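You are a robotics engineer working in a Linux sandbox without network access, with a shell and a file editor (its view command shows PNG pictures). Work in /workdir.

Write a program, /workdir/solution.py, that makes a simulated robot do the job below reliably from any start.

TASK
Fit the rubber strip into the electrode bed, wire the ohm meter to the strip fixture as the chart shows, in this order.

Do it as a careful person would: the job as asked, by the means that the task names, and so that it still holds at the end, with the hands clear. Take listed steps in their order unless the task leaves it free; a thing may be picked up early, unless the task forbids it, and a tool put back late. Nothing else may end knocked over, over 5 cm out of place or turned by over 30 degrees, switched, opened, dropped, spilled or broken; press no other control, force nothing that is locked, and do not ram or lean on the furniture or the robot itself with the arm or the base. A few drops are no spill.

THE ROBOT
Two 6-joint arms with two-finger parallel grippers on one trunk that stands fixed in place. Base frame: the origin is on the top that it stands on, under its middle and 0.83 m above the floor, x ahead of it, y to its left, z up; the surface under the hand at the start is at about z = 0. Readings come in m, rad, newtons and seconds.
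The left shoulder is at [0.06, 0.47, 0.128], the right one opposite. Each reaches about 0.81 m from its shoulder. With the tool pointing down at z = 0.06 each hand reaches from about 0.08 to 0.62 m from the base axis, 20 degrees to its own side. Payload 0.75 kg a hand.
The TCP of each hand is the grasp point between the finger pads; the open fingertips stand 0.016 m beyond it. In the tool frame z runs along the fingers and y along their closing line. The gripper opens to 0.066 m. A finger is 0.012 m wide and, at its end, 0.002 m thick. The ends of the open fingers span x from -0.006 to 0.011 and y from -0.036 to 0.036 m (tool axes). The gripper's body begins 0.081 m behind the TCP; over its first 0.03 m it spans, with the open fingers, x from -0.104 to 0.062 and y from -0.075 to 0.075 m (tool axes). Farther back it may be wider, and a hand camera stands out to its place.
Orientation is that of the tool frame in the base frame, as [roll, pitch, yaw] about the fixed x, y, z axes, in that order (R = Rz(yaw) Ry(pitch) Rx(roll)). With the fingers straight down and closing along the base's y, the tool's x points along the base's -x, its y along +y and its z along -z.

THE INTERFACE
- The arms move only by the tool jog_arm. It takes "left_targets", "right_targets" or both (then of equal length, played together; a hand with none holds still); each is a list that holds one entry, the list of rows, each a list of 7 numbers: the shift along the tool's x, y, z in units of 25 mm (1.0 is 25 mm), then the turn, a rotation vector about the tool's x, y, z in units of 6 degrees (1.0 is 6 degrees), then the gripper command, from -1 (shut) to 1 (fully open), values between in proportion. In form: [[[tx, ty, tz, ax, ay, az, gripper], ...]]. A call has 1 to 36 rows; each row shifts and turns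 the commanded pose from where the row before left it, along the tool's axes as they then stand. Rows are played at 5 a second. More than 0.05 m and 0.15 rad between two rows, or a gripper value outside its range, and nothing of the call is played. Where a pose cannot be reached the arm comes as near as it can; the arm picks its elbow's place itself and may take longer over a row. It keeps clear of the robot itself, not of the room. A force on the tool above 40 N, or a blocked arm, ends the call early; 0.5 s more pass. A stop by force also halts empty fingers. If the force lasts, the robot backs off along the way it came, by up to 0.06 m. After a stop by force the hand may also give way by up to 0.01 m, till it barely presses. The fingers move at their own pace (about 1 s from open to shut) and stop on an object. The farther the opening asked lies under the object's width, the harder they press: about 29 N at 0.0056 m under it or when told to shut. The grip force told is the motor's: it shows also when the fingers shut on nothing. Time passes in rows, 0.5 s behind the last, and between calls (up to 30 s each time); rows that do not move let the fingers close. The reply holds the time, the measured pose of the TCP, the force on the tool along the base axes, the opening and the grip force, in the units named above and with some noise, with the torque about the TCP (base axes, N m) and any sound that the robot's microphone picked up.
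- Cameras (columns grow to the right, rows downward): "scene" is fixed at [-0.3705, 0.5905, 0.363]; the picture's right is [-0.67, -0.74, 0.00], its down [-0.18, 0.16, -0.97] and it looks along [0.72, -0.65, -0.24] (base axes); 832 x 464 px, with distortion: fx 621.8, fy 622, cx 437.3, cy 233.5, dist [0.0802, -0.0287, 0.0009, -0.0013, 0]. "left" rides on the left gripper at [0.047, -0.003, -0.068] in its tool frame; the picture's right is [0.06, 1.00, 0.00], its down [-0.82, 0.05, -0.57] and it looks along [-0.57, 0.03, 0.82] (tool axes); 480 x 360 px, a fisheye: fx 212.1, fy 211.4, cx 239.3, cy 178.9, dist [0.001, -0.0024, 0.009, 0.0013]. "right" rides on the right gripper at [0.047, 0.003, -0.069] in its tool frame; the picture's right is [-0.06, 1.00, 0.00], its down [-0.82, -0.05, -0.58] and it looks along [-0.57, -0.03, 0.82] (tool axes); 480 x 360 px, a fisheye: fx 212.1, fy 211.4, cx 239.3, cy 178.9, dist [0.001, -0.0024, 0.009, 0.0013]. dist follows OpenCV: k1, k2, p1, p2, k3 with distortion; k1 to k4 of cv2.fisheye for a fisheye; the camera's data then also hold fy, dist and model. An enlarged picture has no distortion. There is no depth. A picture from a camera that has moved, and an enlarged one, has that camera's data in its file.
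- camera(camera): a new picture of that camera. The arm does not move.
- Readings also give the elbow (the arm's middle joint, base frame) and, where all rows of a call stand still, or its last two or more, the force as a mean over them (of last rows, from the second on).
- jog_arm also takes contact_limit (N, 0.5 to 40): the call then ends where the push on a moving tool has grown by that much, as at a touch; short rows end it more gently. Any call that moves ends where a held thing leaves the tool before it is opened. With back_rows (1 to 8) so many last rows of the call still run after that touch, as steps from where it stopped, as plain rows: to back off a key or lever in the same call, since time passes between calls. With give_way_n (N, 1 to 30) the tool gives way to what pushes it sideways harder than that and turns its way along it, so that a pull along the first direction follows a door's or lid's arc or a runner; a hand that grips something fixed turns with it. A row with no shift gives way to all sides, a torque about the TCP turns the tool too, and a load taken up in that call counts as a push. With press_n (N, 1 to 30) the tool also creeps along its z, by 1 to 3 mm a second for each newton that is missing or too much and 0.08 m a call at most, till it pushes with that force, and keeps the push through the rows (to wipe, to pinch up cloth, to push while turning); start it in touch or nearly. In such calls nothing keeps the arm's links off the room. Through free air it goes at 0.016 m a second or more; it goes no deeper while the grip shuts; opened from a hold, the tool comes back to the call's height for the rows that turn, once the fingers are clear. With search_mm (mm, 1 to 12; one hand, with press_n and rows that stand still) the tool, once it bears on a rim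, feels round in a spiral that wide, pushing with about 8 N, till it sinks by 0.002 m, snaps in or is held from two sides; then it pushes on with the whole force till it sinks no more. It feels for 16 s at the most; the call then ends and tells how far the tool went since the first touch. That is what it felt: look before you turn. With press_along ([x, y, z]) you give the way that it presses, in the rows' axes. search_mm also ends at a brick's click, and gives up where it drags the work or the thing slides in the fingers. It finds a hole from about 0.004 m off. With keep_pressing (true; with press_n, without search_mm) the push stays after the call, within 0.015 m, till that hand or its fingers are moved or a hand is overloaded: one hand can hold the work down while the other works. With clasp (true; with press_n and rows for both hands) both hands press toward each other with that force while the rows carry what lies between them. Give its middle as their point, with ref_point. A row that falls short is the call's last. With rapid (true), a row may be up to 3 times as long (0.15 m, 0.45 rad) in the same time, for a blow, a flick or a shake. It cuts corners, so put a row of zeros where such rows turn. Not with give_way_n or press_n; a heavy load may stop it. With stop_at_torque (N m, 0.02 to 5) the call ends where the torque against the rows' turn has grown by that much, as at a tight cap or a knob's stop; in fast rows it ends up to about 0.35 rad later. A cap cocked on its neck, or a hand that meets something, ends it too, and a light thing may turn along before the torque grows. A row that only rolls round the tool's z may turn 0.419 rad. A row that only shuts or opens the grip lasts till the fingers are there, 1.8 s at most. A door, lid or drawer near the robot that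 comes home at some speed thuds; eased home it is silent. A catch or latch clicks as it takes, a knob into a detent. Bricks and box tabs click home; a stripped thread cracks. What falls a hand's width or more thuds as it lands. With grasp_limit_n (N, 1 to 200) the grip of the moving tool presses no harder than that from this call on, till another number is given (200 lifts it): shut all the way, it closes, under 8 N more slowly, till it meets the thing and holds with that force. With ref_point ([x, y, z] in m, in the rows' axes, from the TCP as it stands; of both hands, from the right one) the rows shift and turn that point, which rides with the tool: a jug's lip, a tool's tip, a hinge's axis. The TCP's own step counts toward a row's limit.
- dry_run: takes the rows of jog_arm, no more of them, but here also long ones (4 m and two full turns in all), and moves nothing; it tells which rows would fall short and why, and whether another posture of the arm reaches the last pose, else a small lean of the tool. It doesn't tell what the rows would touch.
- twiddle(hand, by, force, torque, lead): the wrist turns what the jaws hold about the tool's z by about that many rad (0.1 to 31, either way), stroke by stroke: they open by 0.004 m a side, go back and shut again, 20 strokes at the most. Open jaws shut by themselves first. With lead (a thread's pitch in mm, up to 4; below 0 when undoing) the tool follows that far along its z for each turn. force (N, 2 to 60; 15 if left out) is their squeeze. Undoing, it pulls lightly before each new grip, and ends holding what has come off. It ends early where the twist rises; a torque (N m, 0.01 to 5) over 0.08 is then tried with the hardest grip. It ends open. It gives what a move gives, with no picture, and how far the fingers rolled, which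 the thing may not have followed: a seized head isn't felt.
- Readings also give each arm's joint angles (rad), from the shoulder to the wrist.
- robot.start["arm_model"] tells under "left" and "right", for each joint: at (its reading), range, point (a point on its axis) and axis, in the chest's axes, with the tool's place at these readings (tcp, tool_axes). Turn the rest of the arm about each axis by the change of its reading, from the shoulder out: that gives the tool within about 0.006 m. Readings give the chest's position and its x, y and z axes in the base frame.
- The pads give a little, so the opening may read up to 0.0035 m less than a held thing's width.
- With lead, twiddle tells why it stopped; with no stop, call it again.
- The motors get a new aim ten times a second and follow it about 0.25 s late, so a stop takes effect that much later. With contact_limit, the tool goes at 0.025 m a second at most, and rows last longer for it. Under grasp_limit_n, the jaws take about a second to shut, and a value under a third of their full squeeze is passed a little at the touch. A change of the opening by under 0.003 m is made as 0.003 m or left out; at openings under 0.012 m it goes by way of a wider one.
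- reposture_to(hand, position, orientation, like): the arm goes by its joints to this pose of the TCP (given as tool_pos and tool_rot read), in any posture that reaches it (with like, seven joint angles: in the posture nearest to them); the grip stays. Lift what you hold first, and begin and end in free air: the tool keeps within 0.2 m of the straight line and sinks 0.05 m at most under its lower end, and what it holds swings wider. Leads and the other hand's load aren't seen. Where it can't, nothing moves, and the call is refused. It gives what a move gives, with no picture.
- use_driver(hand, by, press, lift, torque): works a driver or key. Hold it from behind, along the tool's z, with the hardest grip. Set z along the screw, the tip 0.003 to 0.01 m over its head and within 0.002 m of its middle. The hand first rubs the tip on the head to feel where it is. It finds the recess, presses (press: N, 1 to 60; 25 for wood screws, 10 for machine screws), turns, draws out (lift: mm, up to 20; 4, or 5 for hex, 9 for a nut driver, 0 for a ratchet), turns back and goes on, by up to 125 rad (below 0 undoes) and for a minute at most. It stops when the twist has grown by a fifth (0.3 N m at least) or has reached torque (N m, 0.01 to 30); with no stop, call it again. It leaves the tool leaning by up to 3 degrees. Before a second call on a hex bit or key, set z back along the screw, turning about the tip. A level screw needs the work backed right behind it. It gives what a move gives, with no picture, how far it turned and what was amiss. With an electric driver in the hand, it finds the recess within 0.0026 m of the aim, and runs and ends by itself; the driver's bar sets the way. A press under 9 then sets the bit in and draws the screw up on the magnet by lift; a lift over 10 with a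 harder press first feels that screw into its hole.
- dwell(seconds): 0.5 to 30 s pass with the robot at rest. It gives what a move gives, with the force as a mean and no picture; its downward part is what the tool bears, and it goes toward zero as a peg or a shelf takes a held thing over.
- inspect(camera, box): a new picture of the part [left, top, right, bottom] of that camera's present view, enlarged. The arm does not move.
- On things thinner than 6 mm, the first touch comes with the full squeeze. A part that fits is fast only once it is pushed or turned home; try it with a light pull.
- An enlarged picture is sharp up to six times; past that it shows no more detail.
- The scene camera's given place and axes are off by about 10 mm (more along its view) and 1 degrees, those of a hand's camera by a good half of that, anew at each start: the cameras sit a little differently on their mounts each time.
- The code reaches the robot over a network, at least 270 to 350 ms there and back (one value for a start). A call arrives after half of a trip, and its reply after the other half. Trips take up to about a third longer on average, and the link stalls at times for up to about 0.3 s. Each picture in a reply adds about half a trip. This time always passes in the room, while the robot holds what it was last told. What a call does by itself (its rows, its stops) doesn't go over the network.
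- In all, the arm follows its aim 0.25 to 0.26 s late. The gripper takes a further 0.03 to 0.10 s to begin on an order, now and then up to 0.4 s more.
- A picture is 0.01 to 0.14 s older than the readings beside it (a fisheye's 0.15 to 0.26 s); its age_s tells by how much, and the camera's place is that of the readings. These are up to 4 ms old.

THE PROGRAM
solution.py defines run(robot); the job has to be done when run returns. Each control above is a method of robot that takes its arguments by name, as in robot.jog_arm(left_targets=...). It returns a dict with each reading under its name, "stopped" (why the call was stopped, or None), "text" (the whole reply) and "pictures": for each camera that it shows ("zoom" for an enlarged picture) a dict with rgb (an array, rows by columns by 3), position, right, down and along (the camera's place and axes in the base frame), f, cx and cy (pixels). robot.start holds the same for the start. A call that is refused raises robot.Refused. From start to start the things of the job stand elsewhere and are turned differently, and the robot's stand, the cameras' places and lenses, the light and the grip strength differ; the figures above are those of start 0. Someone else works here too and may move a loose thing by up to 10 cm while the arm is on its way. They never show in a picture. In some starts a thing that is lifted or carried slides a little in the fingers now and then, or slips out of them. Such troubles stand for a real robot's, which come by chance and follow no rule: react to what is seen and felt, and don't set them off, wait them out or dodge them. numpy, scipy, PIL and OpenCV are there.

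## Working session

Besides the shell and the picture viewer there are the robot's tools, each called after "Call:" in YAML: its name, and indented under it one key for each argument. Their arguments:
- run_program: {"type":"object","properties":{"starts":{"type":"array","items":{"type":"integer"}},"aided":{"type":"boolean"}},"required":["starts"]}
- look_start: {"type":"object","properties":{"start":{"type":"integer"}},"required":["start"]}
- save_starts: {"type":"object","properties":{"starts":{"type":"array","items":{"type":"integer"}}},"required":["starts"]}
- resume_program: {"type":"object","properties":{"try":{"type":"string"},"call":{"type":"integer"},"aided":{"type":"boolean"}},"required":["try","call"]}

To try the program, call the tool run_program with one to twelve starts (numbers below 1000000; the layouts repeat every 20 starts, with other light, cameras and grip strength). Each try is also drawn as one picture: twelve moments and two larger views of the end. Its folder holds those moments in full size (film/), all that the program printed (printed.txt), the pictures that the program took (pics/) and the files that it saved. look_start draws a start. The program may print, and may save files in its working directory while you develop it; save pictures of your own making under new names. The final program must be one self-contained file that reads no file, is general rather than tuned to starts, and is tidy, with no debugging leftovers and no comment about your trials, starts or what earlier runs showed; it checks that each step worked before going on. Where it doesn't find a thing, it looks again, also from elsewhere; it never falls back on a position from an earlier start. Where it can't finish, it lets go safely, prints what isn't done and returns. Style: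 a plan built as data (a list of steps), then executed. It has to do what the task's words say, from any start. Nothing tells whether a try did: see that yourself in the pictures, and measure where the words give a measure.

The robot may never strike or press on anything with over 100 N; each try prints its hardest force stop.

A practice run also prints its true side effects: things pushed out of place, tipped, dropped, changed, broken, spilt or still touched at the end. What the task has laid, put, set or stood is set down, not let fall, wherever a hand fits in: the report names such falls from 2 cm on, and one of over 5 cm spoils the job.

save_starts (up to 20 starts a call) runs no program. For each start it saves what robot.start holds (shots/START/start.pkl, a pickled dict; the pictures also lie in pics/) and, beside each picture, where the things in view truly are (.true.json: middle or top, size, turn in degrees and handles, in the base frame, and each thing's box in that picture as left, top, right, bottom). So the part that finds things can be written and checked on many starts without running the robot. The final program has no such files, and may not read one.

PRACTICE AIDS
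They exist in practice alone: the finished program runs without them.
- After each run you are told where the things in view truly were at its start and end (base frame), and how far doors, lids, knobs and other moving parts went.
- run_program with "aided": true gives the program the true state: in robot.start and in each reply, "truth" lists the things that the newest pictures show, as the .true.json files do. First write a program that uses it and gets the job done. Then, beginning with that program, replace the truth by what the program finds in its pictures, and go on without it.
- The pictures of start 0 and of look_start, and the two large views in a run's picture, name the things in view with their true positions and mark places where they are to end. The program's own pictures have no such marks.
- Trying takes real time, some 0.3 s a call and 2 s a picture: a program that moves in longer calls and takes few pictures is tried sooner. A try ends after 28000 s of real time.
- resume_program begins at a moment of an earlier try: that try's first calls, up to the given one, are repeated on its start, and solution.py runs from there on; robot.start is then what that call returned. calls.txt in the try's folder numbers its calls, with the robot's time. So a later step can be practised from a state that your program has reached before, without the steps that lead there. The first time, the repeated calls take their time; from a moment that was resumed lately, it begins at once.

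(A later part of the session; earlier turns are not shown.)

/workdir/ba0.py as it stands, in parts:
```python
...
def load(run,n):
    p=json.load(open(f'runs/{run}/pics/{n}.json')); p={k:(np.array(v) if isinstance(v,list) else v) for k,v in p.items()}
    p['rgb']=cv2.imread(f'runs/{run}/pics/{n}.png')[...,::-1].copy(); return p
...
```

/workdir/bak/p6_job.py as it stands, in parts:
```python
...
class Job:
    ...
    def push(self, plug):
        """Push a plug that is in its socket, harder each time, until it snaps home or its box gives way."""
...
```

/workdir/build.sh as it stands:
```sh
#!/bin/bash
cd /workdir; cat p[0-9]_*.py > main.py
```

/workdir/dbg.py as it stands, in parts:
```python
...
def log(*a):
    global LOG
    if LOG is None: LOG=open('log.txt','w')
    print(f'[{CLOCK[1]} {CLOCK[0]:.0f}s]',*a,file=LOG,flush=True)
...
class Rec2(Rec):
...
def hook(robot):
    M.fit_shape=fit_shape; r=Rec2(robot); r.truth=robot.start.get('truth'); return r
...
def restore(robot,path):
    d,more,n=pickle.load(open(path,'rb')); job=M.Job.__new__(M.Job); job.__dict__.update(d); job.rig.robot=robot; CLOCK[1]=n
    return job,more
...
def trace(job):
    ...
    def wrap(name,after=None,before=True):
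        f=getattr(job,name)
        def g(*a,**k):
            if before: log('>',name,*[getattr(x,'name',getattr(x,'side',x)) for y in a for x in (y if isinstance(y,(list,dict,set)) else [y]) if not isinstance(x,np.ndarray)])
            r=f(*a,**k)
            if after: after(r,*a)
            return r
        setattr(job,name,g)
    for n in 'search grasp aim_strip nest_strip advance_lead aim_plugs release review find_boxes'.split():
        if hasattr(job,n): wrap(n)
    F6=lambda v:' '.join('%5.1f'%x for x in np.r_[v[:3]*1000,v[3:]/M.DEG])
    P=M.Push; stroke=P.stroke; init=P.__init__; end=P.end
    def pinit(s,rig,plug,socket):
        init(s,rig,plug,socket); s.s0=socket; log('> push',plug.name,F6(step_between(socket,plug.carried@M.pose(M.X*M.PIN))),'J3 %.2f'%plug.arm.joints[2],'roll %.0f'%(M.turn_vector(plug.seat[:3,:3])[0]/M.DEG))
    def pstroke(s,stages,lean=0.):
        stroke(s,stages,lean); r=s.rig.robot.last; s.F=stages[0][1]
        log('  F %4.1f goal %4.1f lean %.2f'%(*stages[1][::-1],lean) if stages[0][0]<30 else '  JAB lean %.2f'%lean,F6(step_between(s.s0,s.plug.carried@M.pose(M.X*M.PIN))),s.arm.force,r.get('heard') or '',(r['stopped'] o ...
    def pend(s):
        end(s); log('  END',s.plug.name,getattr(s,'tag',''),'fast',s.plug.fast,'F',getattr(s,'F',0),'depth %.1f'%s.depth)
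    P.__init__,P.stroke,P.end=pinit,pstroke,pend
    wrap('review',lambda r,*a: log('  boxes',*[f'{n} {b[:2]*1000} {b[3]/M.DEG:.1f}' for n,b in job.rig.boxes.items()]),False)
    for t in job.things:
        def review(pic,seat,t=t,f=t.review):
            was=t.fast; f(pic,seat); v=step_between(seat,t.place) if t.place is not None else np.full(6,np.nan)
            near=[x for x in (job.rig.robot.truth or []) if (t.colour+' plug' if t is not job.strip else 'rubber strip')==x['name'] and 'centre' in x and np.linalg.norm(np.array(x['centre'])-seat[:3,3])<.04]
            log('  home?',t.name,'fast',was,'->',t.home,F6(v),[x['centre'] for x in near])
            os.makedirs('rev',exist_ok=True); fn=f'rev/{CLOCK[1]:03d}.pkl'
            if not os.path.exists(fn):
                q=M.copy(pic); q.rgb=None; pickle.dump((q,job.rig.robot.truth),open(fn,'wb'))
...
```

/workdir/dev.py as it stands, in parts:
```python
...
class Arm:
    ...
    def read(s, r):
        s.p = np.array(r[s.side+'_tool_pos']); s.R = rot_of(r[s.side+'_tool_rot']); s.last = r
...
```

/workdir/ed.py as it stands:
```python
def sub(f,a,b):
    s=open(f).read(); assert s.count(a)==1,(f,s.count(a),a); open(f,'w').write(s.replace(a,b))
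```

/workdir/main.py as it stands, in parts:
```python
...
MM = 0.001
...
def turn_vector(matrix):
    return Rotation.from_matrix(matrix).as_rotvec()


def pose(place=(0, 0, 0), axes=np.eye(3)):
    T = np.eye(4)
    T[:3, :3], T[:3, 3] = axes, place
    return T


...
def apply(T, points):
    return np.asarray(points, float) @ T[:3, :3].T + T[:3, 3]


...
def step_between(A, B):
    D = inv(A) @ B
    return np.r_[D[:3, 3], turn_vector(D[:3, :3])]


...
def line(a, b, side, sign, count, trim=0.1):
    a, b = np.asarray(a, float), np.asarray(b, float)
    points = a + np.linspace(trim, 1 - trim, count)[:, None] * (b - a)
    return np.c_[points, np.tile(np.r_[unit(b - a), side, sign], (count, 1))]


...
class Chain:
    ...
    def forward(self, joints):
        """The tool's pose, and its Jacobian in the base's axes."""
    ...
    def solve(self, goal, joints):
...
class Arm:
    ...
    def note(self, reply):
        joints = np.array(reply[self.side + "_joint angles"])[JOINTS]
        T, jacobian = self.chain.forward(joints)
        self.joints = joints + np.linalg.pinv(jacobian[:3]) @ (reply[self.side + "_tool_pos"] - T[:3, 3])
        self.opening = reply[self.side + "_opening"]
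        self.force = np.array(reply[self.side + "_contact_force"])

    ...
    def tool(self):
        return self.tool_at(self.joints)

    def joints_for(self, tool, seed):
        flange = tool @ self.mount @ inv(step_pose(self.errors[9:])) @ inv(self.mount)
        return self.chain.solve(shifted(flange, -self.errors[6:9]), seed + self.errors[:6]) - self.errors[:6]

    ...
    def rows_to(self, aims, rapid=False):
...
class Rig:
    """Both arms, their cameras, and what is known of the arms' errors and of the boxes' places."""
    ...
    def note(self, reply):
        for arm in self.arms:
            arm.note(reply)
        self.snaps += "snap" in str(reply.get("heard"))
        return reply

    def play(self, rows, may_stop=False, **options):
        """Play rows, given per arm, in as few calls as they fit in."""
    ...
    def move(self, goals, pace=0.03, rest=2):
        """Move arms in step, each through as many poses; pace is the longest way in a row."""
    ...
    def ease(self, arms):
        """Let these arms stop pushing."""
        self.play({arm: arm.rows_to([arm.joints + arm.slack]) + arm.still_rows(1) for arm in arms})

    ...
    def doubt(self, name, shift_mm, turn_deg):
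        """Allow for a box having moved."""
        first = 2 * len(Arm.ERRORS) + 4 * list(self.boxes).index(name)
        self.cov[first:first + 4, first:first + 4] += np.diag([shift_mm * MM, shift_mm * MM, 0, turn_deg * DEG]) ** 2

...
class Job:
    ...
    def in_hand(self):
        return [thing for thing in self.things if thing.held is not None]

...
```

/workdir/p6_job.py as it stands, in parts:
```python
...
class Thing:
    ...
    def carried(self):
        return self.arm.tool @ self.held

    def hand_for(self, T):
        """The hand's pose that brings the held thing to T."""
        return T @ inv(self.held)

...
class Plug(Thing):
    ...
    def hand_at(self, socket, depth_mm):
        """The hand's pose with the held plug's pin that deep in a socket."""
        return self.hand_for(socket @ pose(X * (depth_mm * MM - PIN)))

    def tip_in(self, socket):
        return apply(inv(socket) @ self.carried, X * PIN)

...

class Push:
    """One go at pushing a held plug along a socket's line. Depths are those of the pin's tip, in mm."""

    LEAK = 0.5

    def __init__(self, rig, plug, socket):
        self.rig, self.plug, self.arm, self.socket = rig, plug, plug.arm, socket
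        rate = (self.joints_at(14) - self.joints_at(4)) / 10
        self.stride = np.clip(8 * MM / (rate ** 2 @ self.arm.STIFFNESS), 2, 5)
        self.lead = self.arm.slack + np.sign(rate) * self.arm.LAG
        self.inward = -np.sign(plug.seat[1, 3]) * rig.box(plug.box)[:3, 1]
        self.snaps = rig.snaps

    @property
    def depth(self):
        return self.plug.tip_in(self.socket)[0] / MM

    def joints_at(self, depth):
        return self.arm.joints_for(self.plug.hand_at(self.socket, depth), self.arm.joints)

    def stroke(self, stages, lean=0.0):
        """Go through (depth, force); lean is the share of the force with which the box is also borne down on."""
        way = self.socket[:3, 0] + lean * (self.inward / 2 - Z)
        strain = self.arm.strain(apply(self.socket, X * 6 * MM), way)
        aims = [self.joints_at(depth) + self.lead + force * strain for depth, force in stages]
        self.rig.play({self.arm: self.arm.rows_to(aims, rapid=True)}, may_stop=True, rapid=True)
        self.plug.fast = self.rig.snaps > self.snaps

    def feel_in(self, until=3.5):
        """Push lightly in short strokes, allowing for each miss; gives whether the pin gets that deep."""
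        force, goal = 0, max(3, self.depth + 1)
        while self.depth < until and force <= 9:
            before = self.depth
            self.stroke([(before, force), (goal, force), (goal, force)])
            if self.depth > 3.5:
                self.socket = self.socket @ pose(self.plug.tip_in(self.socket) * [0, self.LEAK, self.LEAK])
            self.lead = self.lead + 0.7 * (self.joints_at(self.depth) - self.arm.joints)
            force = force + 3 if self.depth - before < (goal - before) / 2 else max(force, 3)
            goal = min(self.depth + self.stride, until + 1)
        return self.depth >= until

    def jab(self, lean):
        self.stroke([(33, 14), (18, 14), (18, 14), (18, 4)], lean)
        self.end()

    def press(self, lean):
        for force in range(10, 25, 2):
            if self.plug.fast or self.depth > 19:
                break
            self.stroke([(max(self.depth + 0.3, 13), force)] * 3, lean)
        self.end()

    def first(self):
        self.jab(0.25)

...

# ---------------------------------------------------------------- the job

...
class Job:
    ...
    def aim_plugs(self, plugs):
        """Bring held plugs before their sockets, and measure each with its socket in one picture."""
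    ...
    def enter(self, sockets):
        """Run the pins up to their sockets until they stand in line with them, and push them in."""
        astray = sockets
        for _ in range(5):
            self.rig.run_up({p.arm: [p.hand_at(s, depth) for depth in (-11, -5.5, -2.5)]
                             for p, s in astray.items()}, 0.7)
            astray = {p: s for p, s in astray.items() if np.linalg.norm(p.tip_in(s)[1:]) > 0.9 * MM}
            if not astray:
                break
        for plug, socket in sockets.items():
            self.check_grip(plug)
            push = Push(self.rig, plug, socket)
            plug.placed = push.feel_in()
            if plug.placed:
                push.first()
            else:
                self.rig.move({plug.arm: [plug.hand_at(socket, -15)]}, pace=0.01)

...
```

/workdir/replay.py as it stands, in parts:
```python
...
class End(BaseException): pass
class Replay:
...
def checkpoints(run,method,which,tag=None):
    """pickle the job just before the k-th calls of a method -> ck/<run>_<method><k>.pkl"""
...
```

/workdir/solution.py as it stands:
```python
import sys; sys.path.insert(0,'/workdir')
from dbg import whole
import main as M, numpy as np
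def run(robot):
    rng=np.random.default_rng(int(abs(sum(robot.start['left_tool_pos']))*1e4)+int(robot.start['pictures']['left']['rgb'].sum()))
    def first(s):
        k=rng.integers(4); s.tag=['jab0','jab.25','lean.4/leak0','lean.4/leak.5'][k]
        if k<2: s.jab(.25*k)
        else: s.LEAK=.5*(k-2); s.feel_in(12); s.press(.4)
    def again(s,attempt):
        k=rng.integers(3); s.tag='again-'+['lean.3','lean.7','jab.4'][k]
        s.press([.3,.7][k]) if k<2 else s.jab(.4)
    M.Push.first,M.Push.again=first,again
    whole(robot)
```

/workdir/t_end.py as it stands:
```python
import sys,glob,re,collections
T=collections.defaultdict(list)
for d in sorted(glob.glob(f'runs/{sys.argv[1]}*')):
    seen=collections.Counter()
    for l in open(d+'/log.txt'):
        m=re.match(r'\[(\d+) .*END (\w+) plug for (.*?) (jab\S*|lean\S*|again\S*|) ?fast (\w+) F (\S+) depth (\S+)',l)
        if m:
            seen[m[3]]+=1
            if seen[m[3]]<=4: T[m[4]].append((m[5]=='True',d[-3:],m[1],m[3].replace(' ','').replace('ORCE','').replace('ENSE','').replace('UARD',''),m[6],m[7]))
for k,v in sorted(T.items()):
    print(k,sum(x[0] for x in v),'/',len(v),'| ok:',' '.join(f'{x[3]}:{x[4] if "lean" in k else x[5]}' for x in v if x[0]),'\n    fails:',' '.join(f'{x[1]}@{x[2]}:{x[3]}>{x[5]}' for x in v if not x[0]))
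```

```bash
cd /workdir; cat x_ck.py; cat last.sh; python3 t_end.py 026 | tail -20; grep -h -B6 "END.*jab0 fast False" runs/026_*/log.txt | cut -c1-140
```

```text
import sys
from replay import *
checkpoints(sys.argv[1],sys.argv[2],[int(x) for x in sys.argv[3:]])
#!/bin/bash
cd /workdir; for d in $(ls -d runs/*/ | tail -${1:-1}); do echo == $d; cut -c1-150 ${d}log.txt | sed 's/^\[\([0-9]*\) [0-9]*s\]/\1/'; done
again-jab.4 2 / 8 | ok: C:19.1 A:18.0 
    fails: 106@109:F+>19.2 106@233:G>13.9 106@296:S->13.8 106@298:S->14.6 106@300:S->14.0 108@113:A>14.0
again-lean.3 6 / 10 | ok: B:16 D:22 G:22 F-:24 B:18 S-:22 
    fails: 103@191:G>14.4 104@144:S+>14.7 104@162:S+>14.3 106@107:F+>14.5
again-lean.7 0 / 6 | ok:  
    fails: 103@182:G>14.4 103@200:G>14.2 104@153:S+>16.0 106@118:F+>16.4 108@102:A>14.5 108@111:A>14.0
jab.25 13 / 14 | ok: B:18.8 A:18.8 S-:19.2 B:19.6 F+:19.9 A:19.0 D:19.0 F+:20.2 A:19.1 F+:20.2 A:20.3 E:20.1 F-:18.9 
    fails: 103@169:G>16.1
jab0 26 / 27 | ok: A:19.6 S+:18.7 F-:19.5 D:18.5 F+:20.8 G:20.0 E:18.7 S-:19.4 B:19.4 E:20.1 G:19.5 E:20.5 C:19.4 S+:18.6 E:19.8 B:19.3 S-:19.1 F+:19.5 F+:19.6 B:19.2 G:18.8 E:19.8 C:18.9 G:19.3 C:19.7 D:19.2 
    fails: 101@195:C>14.5
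lean.4/leak.5 10 / 14 | ok: G:16 A:16 F-:16 F+:16 F+:18 A:22 S+:20 G:16 F-:16 S+:18 
    fails: 104@135:B>16.1 106@84:F+>14.9 106@227:G>15.3 106@380:F->17.4
lean.4/leak0 18 / 25 | ok: F+:22 B:22 E:18 S-:20 C:18 S+:16 D:18 S+:18 F-:16 C:18 D:16 E:20 C:16 A:16 S+:18 S-:16 F-:18 D:24 
    fails: 103@95:A>15.4 104@120:S+>14.9 104@317:D>14.6 106@282:S->14.8 108@93:A>14.3 119@131:B>15.9 119@261:S->14.4
[189 334s] > push blue plug for C  -1.9   1.8   0.7   0.1   0.4   0.2 J3 1.93 roll 0
[190 335s]   F  0.0 goal  3.0 lean 0.00   2.1   0.6  -0.9   0.0   0.3  -0.3 [-3.7 -3.8  0.1]  
[191 336s]   F  3.0 goal  4.5 lean 0.00   2.2   0.8  -0.9  -0.0   0.3  -0.2 [-6.5 -2.   3.2]  
[192 338s]   F  6.0 goal  4.5 lean 0.00   2.3   0.9  -0.9   0.0   0.1  -0.1 [-6.8  3.   2.3]  
[193 339s]   F  9.0 goal  4.5 lean 0.00   6.3   0.3   0.1  -0.2  -0.3   0.6 [-5.3  5.3 -4.3]  
[194 341s]   JAB lean 0.00  14.7   0.1   0.4   0.1   0.1   0.5 [-6.3 -1.4  0.4]  
[195 342s]   END blue plug for C jab0 fast False F 14 depth 14.5
```

```bash
cd /workdir; cat > ck_at.py <<'E'
"""ck_at.py RUN CALL... : replay a run with its own solution.py patches, pickle the job right after those calls"""
import sys, pickle, os, types, main as M, dbg
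from replay import Replay, End
run=sys.argv[1]; at=[int(x) for x in sys.argv[2:]]
robot=Replay(run)
def whole(robot):
    job=M.Job(robot); note=M.Rig.note
    def noted(rig,reply):
        r=note(rig,reply)
        if robot.n in at:
            rig.robot=None
            pickle.dump((job.__dict__,{},robot.n),open(f'ck/{run}_{robot.n}.pkl','wb')); rig.robot=robot
            print(f'ck/{run}_{robot.n}.pkl',[(t.name,t.placed,t.fast) for t in job.in_hand()])
            if robot.n==max(at): raise End()
        return r
    M.Rig.note=noted
    try:
        for _,step,*a in M.PLAN: step(job,*a)
    except End: pass
dbg.whole=whole
g={}; exec(open(f'runs/{run}/solution.py').read(),g); g['run'](robot)
E
cp -r p*.py main.py dbg.py solution.py bak/ 2>/dev/null; mkdir -p bak/04; mv bak/*.py bak/04/
(python3 ck_at.py 026_start103 169 173 > /tmp/a1 2>&1; python3 ck_at.py 026_start101 195 >>/tmp/a1 2>&1) & (python3 ck_at.py 026_start108 93 > /tmp/a2 2>&1;  python3 ck_at.py 026_start104 120 135 >> /tmp/a2 2>&1; python3 ck_at.py 026_start106 84 >> /tmp/a2 2>&1) ; wait; cat /tmp/a1 /tmp/a2
```

```text
ck/026_start103_169.pkl [('green plug for GUARD', np.True_, False), ('green plug for E', False, False)]
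ck/026_start103_173.pkl [('green plug for GUARD', np.True_, False), ('green plug for E', np.True_, True)]
ck/026_start101_195.pkl [('blue plug for SENSE -', np.True_, True), ('blue plug for C', np.True_, False)]
ck/026_start108_93.pkl [('red plug for FORCE +', np.True_, True), ('red plug for A', np.True_, False)]
ck/026_start104_120.pkl [('yellow plug for SENSE +', np.True_, False), ('yellow plug for B', False, False)]
ck/026_start104_135.pkl [('yellow plug for SENSE +', np.True_, False), ('yellow plug for B', np.True_, False)]
ck/026_start106_84.pkl [('red plug for FORCE +', np.True_, False), ('red plug for A', False, False)]
```

```bash
cd /workdir; python3 - <<'E'
from ed import sub
s=open('p6_job.py').read()
a=s.index('class Push:'); b=s.index('# ---------------------------------------------------------------- the job')
new='''class Push:
    """A held plug's way along a socket's line. Depths are those of the pin's tip, in mm."""

    def __init__(self, rig, plug, socket, way=1):
        self.rig, self.plug, self.arm, self.socket, self.way = rig, plug, plug.arm, socket, way
        rate = (self.joints_at(14) - self.joints_at(4)) / 10
        self.stride = np.clip(8 * MM / (rate ** 2 @ self.arm.STIFFNESS), 2, 5)
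        self.lead = self.arm.slack + way * np.sign(rate) * self.arm.LAG
        self.snaps = rig.snaps

    @property
    def depth(self):
        return self.plug.tip_in(self.socket)[0] / MM

    def joints_at(self, depth):
        return self.arm.joints_for(self.plug.hand_at(self.socket, depth), self.arm.joints)

    def stroke(self, stages):
        """Go through some (depth, force), a row each."""
        strain = self.arm.strain(apply(self.socket, X * 6 * MM), self.way * self.socket[:3, 0])
        aims = [self.joints_at(depth) + self.lead + force * strain for depth, force in stages]
        self.rig.play({self.arm: self.arm.rows_to(aims, rapid=True)}, may_stop=True, rapid=True)

    def creep(self, until, hardest):
        """Move lightly in short strokes, allowing for each miss; gives whether the pin gets that far."""
        force, way = 0, self.way
        step = max(3 - self.depth, 1) if way > 0 else self.stride
        while way * (until - self.depth) > 0 and force <= hardest:
            before = self.depth
            self.stroke([(before, force), (before + way * step, force), (before + way * step, force)])
            if self.depth > 3.5:
                self.socket = self.socket @ pose(self.plug.tip_in(self.socket) * [0, 0.5, 0.5])
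            self.lead = self.lead + 0.7 * (self.joints_at(self.depth) - self.arm.joints)
            force = force + 3 if way * (self.depth - before) < step / 2 else max(force - 3 * (way < 0), 3)
            step = min(self.stride, way * (until - self.depth) + 1)
        return way * (until - self.depth) <= 0

    def jab(self):
        """Drive the plug home in one quick stroke: a slow push would slide the light box instead."""
        self.stroke([(33, 14), (18, 14), (18, 14), (18, 4)])
        self.rig.ease([self.arm])
        self.plug.fast = self.rig.snaps > self.snaps
        self.rig.doubt(self.plug.box, 3, 1)


'''
open('p6_job.py','w').write(s[:a]+new+s[b:])
sub('p6_job.py','''            plug.placed = push.feel_in()
            if plug.placed:
                push.first()''','''            plug.placed = push.creep(3.5, 9)
            if plug.placed:
                push.jab()''')
s=open('dbg.py').read()
a=s.index("    P=M.Push;"); b=s.index("    wrap('review'")
s=s[:a]+'''    P=M.Push; stroke=P.stroke; init=P.__init__; jab=P.jab
    def pinit(s,rig,plug,socket,*a):
        init(s,rig,plug,socket,*a); s.s0=socket; log('> push' if s.way>0 else '> pull',plug.name,F6(step_between(socket,plug.carried@M.pose(M.X*M.PIN))),'J3 %.2f'%plug.arm.joints[2],'roll %.0f'%(M.turn_vector(plug.seat[:3,:3])[0]/M.DEG))
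    def pstroke(s,stages):
        stroke(s,stages); r=s.rig.robot.last; s.F=stages[0][1]
        log('  F %4.1f goal %4.1f'%stages[1][::-1] if stages[0][0]<25 else '  JAB %4.1f F %4.1f'%stages[0],F6(step_between(s.s0,s.plug.carried@M.pose(M.X*M.PIN))),s.arm.force,r.get('heard') or '',(r['stopped'] or '')[28:60])
    def pjab(s,*a):
        d=s.depth; jab(s,*a); log('  END',s.plug.name,getattr(s,'tag','jab'),'fast',s.plug.fast,'F',getattr(s,'F',0),'depth %.1f'%s.depth,'from %.1f'%d)
    P.__init__,P.stroke,P.jab=pinit,pstroke,pjab
'''+s[b:]
open('dbg.py','w').write(s)
E
./build.sh
cat > solution.py <<'E'
import sys; sys.path.insert(0,'/workdir')
import dbg, main as M, numpy as np, glob, pickle
from dbg import log
def run(robot):
    robot=dbg.hook(robot)
    for f in glob.glob('/workdir/ck/026*.pkl'):
        d=pickle.load(open(f,'rb'))[0]
        if all(np.abs(a.joints-np.array(robot.start[a.side+'_joint angles'])[M.JOINTS]).max()<.004 for a in d['rig'].arms): break
    else: print('no checkpoint'); return
    job,_=dbg.restore(robot,f); dbg.trace(job); rig=job.rig; log(f)
    plug=[p for p in job.in_hand() if p.placed and not p.fast][0]
    log('box',rig.boxes[plug.box]*[1000,1000,1000,57.3])
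    ok=M.Push(rig,plug,plug.carried@M.pose(M.X*4*M.MM),-1).creep(-2,18)
    log('out',ok)
    if ok:
        plug.placed=False; rig.doubt(plug.box,5,2)
        rig.move({plug.arm:[plug.hand_for(plug.carried@M.pose(-M.X*.012))]},pace=.01)
        job.enter(job.aim_plugs([plug]))
        log('box',rig.boxes[plug.box]*[1000,1000,1000,57.3])
E
touch quiet
```

```text
(no output)
```

Call:
resume_program:
  try: "026_start103"
  call: 173
  aided: true

```text
start 103: the program ran to its end; ended at 319 s after 17 calls; force stops 0; side effects: fw green lead a is still touched; fw green lead b is still touched; fw yellow lead is still touched; picture: runs/027_start103/film.png
truly, at the start (base frame, m): rubber strip middle [0.354, -0.198, 0.019], turned -76.0 degrees; electrode bed top [0.338, -0.012, 0.067], turned -90.0 degrees; blue lead middle [0.12, -0.01, 0.011]; blue plug middle [0.135, 0.229, 0.014], turned -4.0 degrees; blue plug middle [0.105, -0.248, 0.014], turned -4.0 degrees; red lead middle [0.152, -0.012, 0.011]; red plug middle [0.167, 0.227, 0.014], turned -4.0 degrees; red plug middle [0.137, -0.25, 0.014], turned -4.0 degrees; green lead middle [0.184, -0.014, 0.011]; green plug middle [0.199, 0.225, 0.014], turned -4.0 degrees; green plug middle [0.169, -0.253, 0.014], turned -4.0 degrees; black lead middle [0.216, -0.016, 0.011]; black plug middle [0.231, 0.223, 0.014], turned -4.0 degrees; black plug middle [0.201, -0.255, 0.014], turned -4.0 degrees; yellow lead middle [0.248, -0.018, 0.011]; yellow plug middle [0.263, 0.22, 0.014], turned -4.0 degrees
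truly, at the end (base frame, m): rubber strip middle [0.338, -0.011, 0.07], turned -90.0 degrees; electrode bed top [0.339, -0.012, 0.067], turned -90.0 degrees; blue lead middle [0.106, -0.007, 0.011]; blue plug middle [0.153, 0.222, 0.014], turned -27.0 degrees; blue plug middle [0.113, -0.244, 0.014], turned 1.0 degrees; red lead middle [0.173, 0.161, 0.02]; red plug middle [0.291, 0.274, 0.032], turned -90.0 degrees; red plug middle [0.292, 0.052, 0.032], turned 90.0 degrees; green lead middle [0.183, 0.064, 0.018]; green plug middle [0.287, 0.21, 0.031], turned -89.0 degrees; green plug middle [0.293, -0.076, 0.032], turned 90.0 degrees; black lead middle [0.218, -0.016, 0.011]; black plug middle [0.236, 0.222, 0.014], turned -3.0 degrees; yellow lead middle [0.235, 0.147, 0.025]; yellow plug middle [0.29, 0.242, 0.032], turned -89.0 degrees; yellow plug middle [0.292, 0.02, 0.032], turned 90.0 degrees
```

Call:
resume_program:
  try: "026_start108"
  call: 93
  aided: true

```text
start 108: the program ran to its end; ended at 205 s after 21 calls; force stops 0; side effects: fw red lead a is still touched; fw red lead b is still touched; picture: runs/028_start108/film.png
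truly, at the start (base frame, m): rubber strip middle [0.384, -0.254, 0.019], turned -103.0 degrees; electrode bed top [0.387, -0.06, 0.067], turned -90.0 degrees; blue lead middle [0.142, 0.06, 0.011]; blue plug middle [0.157, 0.299, 0.014], turned -4.0 degrees; blue plug middle [0.127, -0.178, 0.014], turned -4.0 degrees; red lead middle [0.174, 0.058, 0.011]; red plug middle [0.189, 0.297, 0.014], turned -4.0 degrees; red plug middle [0.159, -0.18, 0.014], turned -4.0 degrees; green lead middle [0.206, 0.056, 0.011]; green plug middle [0.221, 0.295, 0.014], turned -4.0 degrees; green plug middle [0.191, -0.182, 0.014], turned -4.0 degrees; black lead middle [0.238, 0.054, 0.011]; black plug middle [0.253, 0.293, 0.014], turned -4.0 degrees; black plug middle [0.223, -0.184, 0.014], turned -4.0 degrees; yellow lead middle [0.27, 0.052, 0.011]; yellow plug middle [0.285, 0.291, 0.014], turned -4.0 degrees
truly, at the end (base frame, m): rubber strip middle [0.387, -0.061, 0.07], turned -90.0 degrees; electrode bed top [0.387, -0.06, 0.067], turned -90.0 degrees; blue lead middle [0.131, 0.063, 0.011]; blue plug middle [0.158, 0.3, 0.014], turned -6.0 degrees; blue plug middle [0.128, -0.176, 0.014], turned 2.0 degrees; red lead middle [0.223, 0.113, 0.018]; red plug middle [0.342, 0.224, 0.032], turned -90.0 degrees; red plug middle [0.341, 0.004, 0.032], turned 90.0 degrees; green lead middle [0.206, 0.056, 0.011]; green plug middle [0.221, 0.295, 0.014], turned -4.0 degrees; green plug middle [0.191, -0.182, 0.014], turned -4.0 degrees; black lead middle [0.238, 0.054, 0.011]; black plug middle [0.253, 0.293, 0.014], turned -4.0 degrees; black plug middle [0.223, -0.184, 0.014], turned -4.0 degrees; yellow lead middle [0.27, 0.052, 0.011]; yellow plug middle [0.285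, 0.291, 0.014], turned -4.0 degrees
```

```bash
cd /workdir; ./last.sh 2
```

```text
== runs/027_start103/
173 /workdir/ck/026_start103_173.pkl
173 box [303.87 211.56  -0.02   0.28]
173 > pull green plug for GUARD  14.0  -0.0   0.0   0.0   0.0   0.0 J3 2.24 roll 0
174   F  0.0 goal 10.0  14.0   0.3   0.5   0.1  -0.1  -0.4 [  8.3 -10.8  -8.7]  
175   F  3.0 goal 10.1  13.5   0.2   0.6   0.0  -0.4  -0.4 [ 9.6 -6.7 -6.7]  
176   F  6.0 goal  9.5   8.7   0.3   0.2  -0.1   0.3   0.2 [ 5.7 -3.1 -2.7]  
177   F  3.0 goal  4.7   2.8   0.3   0.3   0.2   0.2  -0.2 [ 3.2 -3.5 -3.8]  
178   F  3.0 goal -1.2  -3.4  -0.6   1.1  -0.2   0.1   0.1 [ 2.6 -5.  -2. ]  
178 out True
179 > aim_plugs green plug for GUARD
183   run_up left [-0.98  0.11 -1.02] F [-2.9  1.9 -0.1]
185   run_up left [ 0.3  -1.43 -0.49] F [-2.3  3.5  1.5]
186   run_up left [ 0.17 -0.22  0.1 ] F [-2.6  3.3  1.6]
186 > push green plug for GUARD  -2.3  -0.3   0.1   0.2  -0.0  -0.1 J3 2.27 roll 0
187   F  0.0 goal  3.0   3.0  -0.1   0.0  -0.0   0.1   0.2 [-3.   3.4  1. ]  
188   F  3.0 goal  4.5   5.4  -0.3   0.4  -0.3   0.0  -0.1 [-4.4  1.7  2. ]  
189   JAB 33.0 F 14.0  14.5  -0.6  -0.9  -0.1   0.6   0.4 [-14.9   5.9   8.5]  
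190   END green plug for GUARD jab fast False F 14 depth 14.5 from 5.4
190 box [304.17 211.81  -0.02   0.37]
== runs/028_start108/
93 /workdir/ck/026_start108_93.pkl
93 box [353.76 -60.78   0.    -0.13]
93 > pull red plug for A  14.0   0.0   0.0   0.0   0.0   0.0 J3 1.24 roll 0
94   F  0.0 goal 10.7  14.0  -0.0  -0.0   0.2  -0.2   0.1 [ 4.9  8.1 -1.3]  
95   F  3.0 goal 10.7  13.9  -0.0   0.1   0.2  -0.2   0.2 [ 8.5  8.3 -5. ]  
96   F  6.0 goal 10.6   9.3  -0.0   0.2  -0.1   0.0  -0.1 [ 5.7  1.9 -1. ]  
97   F  3.0 goal  6.1   7.7  -0.1   0.1  -0.1   0.2   0.3 [ 6.7  7.7 -0.3]  
98   F  6.0 goal  4.4 -22.2  12.3  -2.9  -0.1   0.8   2.4 [ 2.6  9.2 -1.6]  
98 out True
99 > aim_plugs red plug for A
103   run_up right [-0.12  1.18  0.23] F [-2.2 -6.6 -0.4]
105   run_up right [ 0.26  1.39 -1.07] F [-3.1 -7.4  0.1]
106   run_up right [ 0.7  -1.29  1.44] F [-3.5 -7.3  0. ]
107   run_up right [0.57 1.   0.14] F [-3.6 -6.8 -0.1]
108   run_up right [ 0.65 -1.71 -1.19] F [-2.7 -6.9 -0.2]
109   run_up right [-0.65 -0.52 -0.45] F [-2.1 -6.7  0.1]
109 > push red plug for A  -3.1  -0.6  -0.4   0.2  -0.0  -0.2 J3 1.26 roll 0
110   F  0.0 goal  3.0   0.9   1.2   1.5  -0.0   0.3   0.2 [-3.6 -6.4 -0.3]  
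111   F  3.0 goal  3.8   3.0   0.2   0.3  -0.2   0.3  -0.1 [-4.4 -4.7 -1. ]  
112   F  3.0 goal  4.5   5.6   0.4   0.4   0.3   0.0  -0.5 [-3.3  0.9  1.3]  
113   JAB 33.0 F 14.0  18.8   1.0   0.3   0.3  -0.3  -0.1 [-4.1  3.   4.9] snap 
114   END red plug for A jab fast True F 14 depth 18.8 from 5.6
114 box [353.74 -61.11   0.01  -0.03]
```

```bash
cd /workdir
python3 - <<'E'
import pickle,numpy as np,main as M
np.set_printoptions(precision=2,suppress=True,linewidth=200)
for f in ['026_start103_173','026_start101_195','026_start108_93','026_start104_135','026_start106_84']:
    d=pickle.load(open(f'ck/{f}.pkl','rb'))[0]; rig=d['rig']
    for p in d['things']:
        if p.held is None or not p.placed: continue
        a=p.arm; S=p.carried@M.pose(M.X*.004); P=M.Push(rig,p,S)
        rate=(P.joints_at(14)-P.joints_at(4))/10
        T,J=a.chain.forward(a.joints+a.errors[:6]); pt=M.apply(S,M.X*.006)
        def wrench(dq):
            w=np.linalg.solve(J.T,dq*a.STIFFNESS); return np.r_[w[:3],(w[3:]-np.cross(pt-a.tool[:3,3],w[:3]))*100]
        print(f,p.name,'q',a.joints,'rate mrad/mm',rate*1000)
        print('    per mm lead: F, M(N cm)',wrench(rate),' LAG lead',wrench(np.sign(rate)*a.LAG))
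E
grep -h -E "> push|JAB lean 0.00" runs/026_*/log.txt | grep -B1 "JAB" | grep -v '^--' | sed 's/^\[[^]]*\]//' | paste - - | awk '{$1=$1};1' | sed -E 's/> push [a-z]+ plug for //; s/ +-?[0-9.]+ +-?[0-9.]+ +-?[0-9.]+ +-?[0-9.]+ +-?[0-9.]+ +-?[0-9.]+ J3/ J3/' | sort -k1,1
```

```text
026_start103_173 green plug for GUARD q [ 1.06  0.04  2.24 -0.49  0.72  1.45] rate mrad/mm [-2.95  1.36 -1.74  0.5  -0.68 -3.25]
    per mm lead: F, M(N cm) [ 2.05 -1.73 -0.45 22.09 42.25  9.63]  LAG lead [  7.68 -10.23  -6.51 124.54 131.82  68.99]
026_start103_173 green plug for E q [ 1.18  0.38  1.72 -0.42  0.97  1.41] rate mrad/mm [-2.17  1.07 -1.74  0.33 -0.09 -2.45]
    per mm lead: F, M(N cm) [  1.47   2.52   0.11 -48.96  34.68 -21.78]  LAG lead [   6.1    12.23   -4.58 -168.25  112.18  -89.09]
026_start101_195 blue plug for SENSE - q [ 1.2   0.37  1.72 -0.37  0.91  1.37] rate mrad/mm [-2.2   1.05 -1.71  0.3  -0.   -2.46]
    per mm lead: F, M(N cm) [ 1.42 -2.48  0.16 50.46 34.33 19.39]  LAG lead [  5.86 -12.21  -4.65 169.49 111.03  79.62]
026_start101_195 blue plug for C q [ 1.12  0.25  1.91 -0.28  0.85  1.39] rate mrad/mm [-2.42  1.07 -1.66  0.43 -0.26 -2.74]
    per mm lead: F, M(N cm) [  1.49   2.09  -0.03 -37.12  34.97 -15.29]  LAG lead [   6.22   11.35   -5.23 -147.83  113.84  -75.55]
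026_start108_93 red plug for FORCE + q [ 0.87  0.12  2.13 -0.41  0.75  1.11] rate mrad/mm [-2.38  1.73 -2.39  0.71 -0.09 -2.95]
    per mm lead: F, M(N cm) [ 2.78 -2.34 -0.03 42.35 64.9  18.68]  LAG lead [  9.21  -8.73  -6.07  90.74 150.85  53.12]
026_start108_93 red plug for A q [ 1.15  0.66  1.24 -0.35  1.14  1.28] rate mrad/mm [-1.79  1.38 -2.5   0.38  0.5  -2.19]
    per mm lead: F, M(N cm) [   2.54    5.27    0.71 -114.38   64.28  -49.96]  LAG lead [   8.72   20.09    0.39 -463.03  241.4  -204.78]
026_start104_135 yellow plug for SENSE + q [ 0.96  0.15  2.08 -0.43  0.73  1.19] rate mrad/mm [-2.45  1.51 -2.17  0.65 -0.16 -2.97]
    per mm lead: F, M(N cm) [ 2.34 -2.32 -0.05 41.76 54.77 18.22]  LAG lead [  8.26  -9.61  -5.93 108.53 138.64  61.27]
026_start104_135 yellow plug for B q [ 1.14  0.55  1.43 -0.33  1.01  1.36] rate mrad/mm [-1.93  1.19 -2.1   0.37  0.24 -2.28]
    per mm lead: F, M(N cm) [  1.95   3.65   0.4  -77.33  48.21 -34.63]  LAG lead [   7.59   17.19   -0.22 -405.57  213.02 -184.13]
026_start106_84 red plug for FORCE + q [ 1.06  0.33  1.82 -0.48  0.87  1.24] rate mrad/mm [-2.15  1.37 -2.18  0.52  0.05 -2.6 ]
    per mm lead: F, M(N cm) [ 2.07 -2.89  0.18 57.8  50.04 25.54]  LAG lead [  7.44 -13.68  -0.88 331.42 209.66 150.06]
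A J3 1.28 roll 0 JAB lean 0.00 19.6 0.6 -0.2 0.0 0.4 -0.3 [-4.5 2.3 -0.1] snap
B J3 1.28 roll 0 JAB lean 0.00 19.4 0.7 -0.9 0.1 0.5 -0.1 [-1.2 3.3 0.4] snap
B J3 1.43 roll 0 JAB lean 0.00 19.2 -0.1 -0.3 -0.3 0.4 -0.5 [-3.9 2. 2.9] snap
B J3 1.90 roll 0 JAB lean 0.00 19.4 0.0 -1.1 -0.3 0.3 -0.9 [-6.3 0.1 4. ] snap
C J3 1.14 roll 0 JAB lean 0.00 19.8 -0.0 -0.1 -0.1 0.2 -0.1 [-6.3 -3.5 -1.1] snap
C J3 1.60 roll 0 JAB lean 0.00 18.9 -0.2 -0.5 -0.1 0.3 -0.0 [-5.2 -1.2 -2.4] snap
C J3 1.63 roll 0 JAB lean 0.00 19.4 0.3 -0.7 -0.2 0.4 -0.5 [-4.6 0.4 2.2] snap
C J3 1.93 roll 0 JAB lean 0.00 14.7 0.1 0.4 0.1 0.1 0.5 [-6.3 -1.4 0.4]
D J3 1.38 roll 0 JAB lean 0.00 19.2 -0.0 0.4 0.1 0.2 -0.6 [-3.7 -2.6 1.2] snap
D J3 1.74 roll 0 JAB lean 0.00 18.5 0.1 0.1 -0.2 -0.1 -0.1 [-4. 1.2 0.6] snap
E J3 1.75 roll 0 JAB lean 0.00 20.1 0.2 -1.0 0.1 0.3 -0.1 [-4.5 0. 1.8] snap
E J3 1.85 roll 0 JAB lean 0.00 19.8 -0.9 -0.7 -0.3 0.2 -0.5 [-3.7 1.9 1.8] snap
E J3 1.88 roll 0 JAB lean 0.00 20.5 -0.5 -0.9 -0.2 0.2 -0.0 [-3.4 -0.5 -0.9] snap
E J3 2.10 roll 0 JAB lean 0.00 18.8 0.2 -0.8 0.0 0.1 -0.3 [-4.6 0.2 4.7] snap
E J3 2.24 roll 0 JAB lean 0.00 19.9 0.2 -1.4 -0.1 0.1 -0.3 [-4.8 -0.4 6. ] snap
FORCE + J3 2.14 roll 0 JAB lean 0.00 20.8 0.9 -0.1 0.2 0.0 0.4 [-2.8 -1.1 -2.5] snap
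FORCE + J3 2.18 roll 0 JAB lean 0.00 19.5 -0.2 -1.1 0.1 0.2 0.6 [-8. 1.6 8.1] snap
FORCE + J3 2.18 roll 0 JAB lean 0.00 19.5 0.2 -1.0 0.1 0.3 0.2 [-6.2 -0.5 2.2] snap
FORCE - J3 1.74 roll 0 JAB lean 0.00 19.4 -0.5 -1.0 -0.2 0.3 0.3 [-6.4 2.1 1.1] snap
GUARD J3 1.91 roll 0 JAB lean 0.00 20.0 -0.1 -1.4 0.1 0.7 0.8 [-6.4 4.8 3.1] snap
GUARD J3 1.99 roll 0 JAB lean 0.00 18.8 0.1 -0.6 -0.0 0.2 0.2 [-6.2 2.2 -2.3] snap
GUARD J3 2.02 roll 0 JAB lean 0.00 19.6 0.4 -1.0 0.0 0.4 1.0 [-6.8 0.9 7.3] snap
GUARD J3 2.40 roll 0 JAB lean 0.00 19.3 0.5 -0.8 -0.2 0.4 0.6 [-5.2 2.2 -3.4] snap
SENSE + J3 1.72 roll 0 JAB lean 0.00 18.6 -0.6 -0.0 0.1 -0.1 0.2 [-3.7 -3.8 3.4] snap
SENSE + J3 2.08 roll 0 JAB lean 0.00 18.6 -0.7 -1.1 0.5 0.6 0.1 [-7.6 2.6 1.3] snap
SENSE - J3 1.43 roll 0 JAB lean 0.00 19.1 -0.6 -0.6 0.1 0.4 -0.1 [-5.6 3.7 -2.1] snap
SENSE - J3 1.76 roll 0 JAB lean 0.00 19.4 -0.0 -0.4 0.1 0.3 0.1 [-7.9 5.5 6.3] snap
```

```bash
cd /workdir; cat > lab.py <<'E'
import sys; sys.path.insert(0,'/workdir')
import dbg, main as M, numpy as np, glob, pickle
from dbg import log
V={'33/14':[(33,14),(18,14),(18,14),(18,4)],
   '18/24':[(18,24),(18,18),(18,14),(18,4)],
   '25/20':[(25,20),(18,18),(18,14),(18,4)],
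   '25/26':[(25,26),(18,18),(18,14),(18,4)],
   '33/22':[(33,22),(18,18),(18,14),(18,4)],
   '18/32':[(18,32),(18,18),(18,14),(18,4)]}
CUR=['33/14']
def jab(s):
    s.tag=CUR[0]; s.stroke(V[CUR[0]]); s.rig.ease([s.arm]); s.plug.fast=s.rig.snaps>s.snaps; s.rig.doubt(s.plug.box,3,1)
M.Push.jab=jab
def checkpoint(robot,pat):
    for f in glob.glob('/workdir/ck/'+pat):
        d=pickle.load(open(f,'rb'))[0]
        if all(np.abs(a.joints-np.array(robot.start[a.side+'_joint angles'])[M.JOINTS]).max()<.004 for a in d['rig'].arms): break
    else: raise SystemExit('no checkpoint')
    job,_=dbg.restore(robot,f); dbg.trace(job); log(f); return job
def unplug(job,plug):
    rig=job.rig
    ok=M.Push(rig,plug,plug.carried@M.pose(M.X*(4*M.MM if not plug.fast else 0)),-1).creep(-2,18)
    if ok:
        plug.placed=plug.fast=False; rig.doubt(plug.box,5,2)
        rig.move({plug.arm:[plug.hand_for(plug.carried@M.pose(-M.X*.012))]},pace=.01)
    return ok
E
cat > solution.py <<'E'
import sys; sys.path.insert(0,'/workdir')
from lab import *
def run(robot):
    job=checkpoint(dbg.hook(robot),'026*.pkl'); rig=job.rig
    plug=[p for p in job.in_hand() if p.placed and not p.fast][0]
    for v in ['25/20','18/24','33/22','25/26']:
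        if plug.placed and not unplug(job,plug): log('not out'); return
        CUR[0]=v; job.enter(job.aim_plugs([plug])); log('box',rig.boxes[plug.box]*[1000,1000,1000,57.3])
E
```

```text
(no output)
```

Call:
resume_program:
  try: "026_start103"
  call: 173
  aided: true

```text
start 103: the program ran to its end; ended at 396 s after 66 calls; force stops 0; side effects: fw green lead a is still touched; fw green lead b is still touched; fw yellow lead is still touched; picture: runs/029_start103/film.png
truly, at the start (base frame, m): rubber strip middle [0.354, -0.198, 0.019], turned -76.0 degrees; electrode bed top [0.338, -0.012, 0.067], turned -90.0 degrees; blue lead middle [0.12, -0.01, 0.011]; blue plug middle [0.135, 0.229, 0.014], turned -4.0 degrees; blue plug middle [0.105, -0.248, 0.014], turned -4.0 degrees; red lead middle [0.152, -0.012, 0.011]; red plug middle [0.167, 0.227, 0.014], turned -4.0 degrees; red plug middle [0.137, -0.25, 0.014], turned -4.0 degrees; green lead middle [0.184, -0.014, 0.011]; green plug middle [0.199, 0.225, 0.014], turned -4.0 degrees; green plug middle [0.169, -0.253, 0.014], turned -4.0 degrees; black lead middle [0.216, -0.016, 0.011]; black plug middle [0.231, 0.223, 0.014], turned -4.0 degrees; black plug middle [0.201, -0.255, 0.014], turned -4.0 degrees; yellow lead middle [0.248, -0.018, 0.011]; yellow plug middle [0.263, 0.22, 0.014], turned -4.0 degrees
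truly, at the end (base frame, m): rubber strip middle [0.338, -0.011, 0.07], turned -90.0 degrees; electrode bed top [0.339, -0.012, 0.067], turned -90.0 degrees; blue lead middle [0.106, -0.007, 0.011]; blue plug middle [0.153, 0.222, 0.014], turned -27.0 degrees; blue plug middle [0.113, -0.244, 0.014], turned 1.0 degrees; red lead middle [0.173, 0.163, 0.02]; red plug middle [0.291, 0.274, 0.032], turned -90.0 degrees; red plug middle [0.292, 0.052, 0.032], turned 90.0 degrees; green lead middle [0.185, 0.065, 0.018]; green plug middle [0.289, 0.21, 0.032], turned -90.0 degrees; green plug middle [0.293, -0.076, 0.032], turned 90.0 degrees; black lead middle [0.218, -0.016, 0.011]; black plug middle [0.236, 0.222, 0.014], turned -3.0 degrees; yellow lead middle [0.236, 0.147, 0.025]; yellow plug middle [0.291, 0.242, 0.032], turned -89.0 degrees; yellow plug middle [0.292, 0.02, 0.032], turned 90.0 degrees
```

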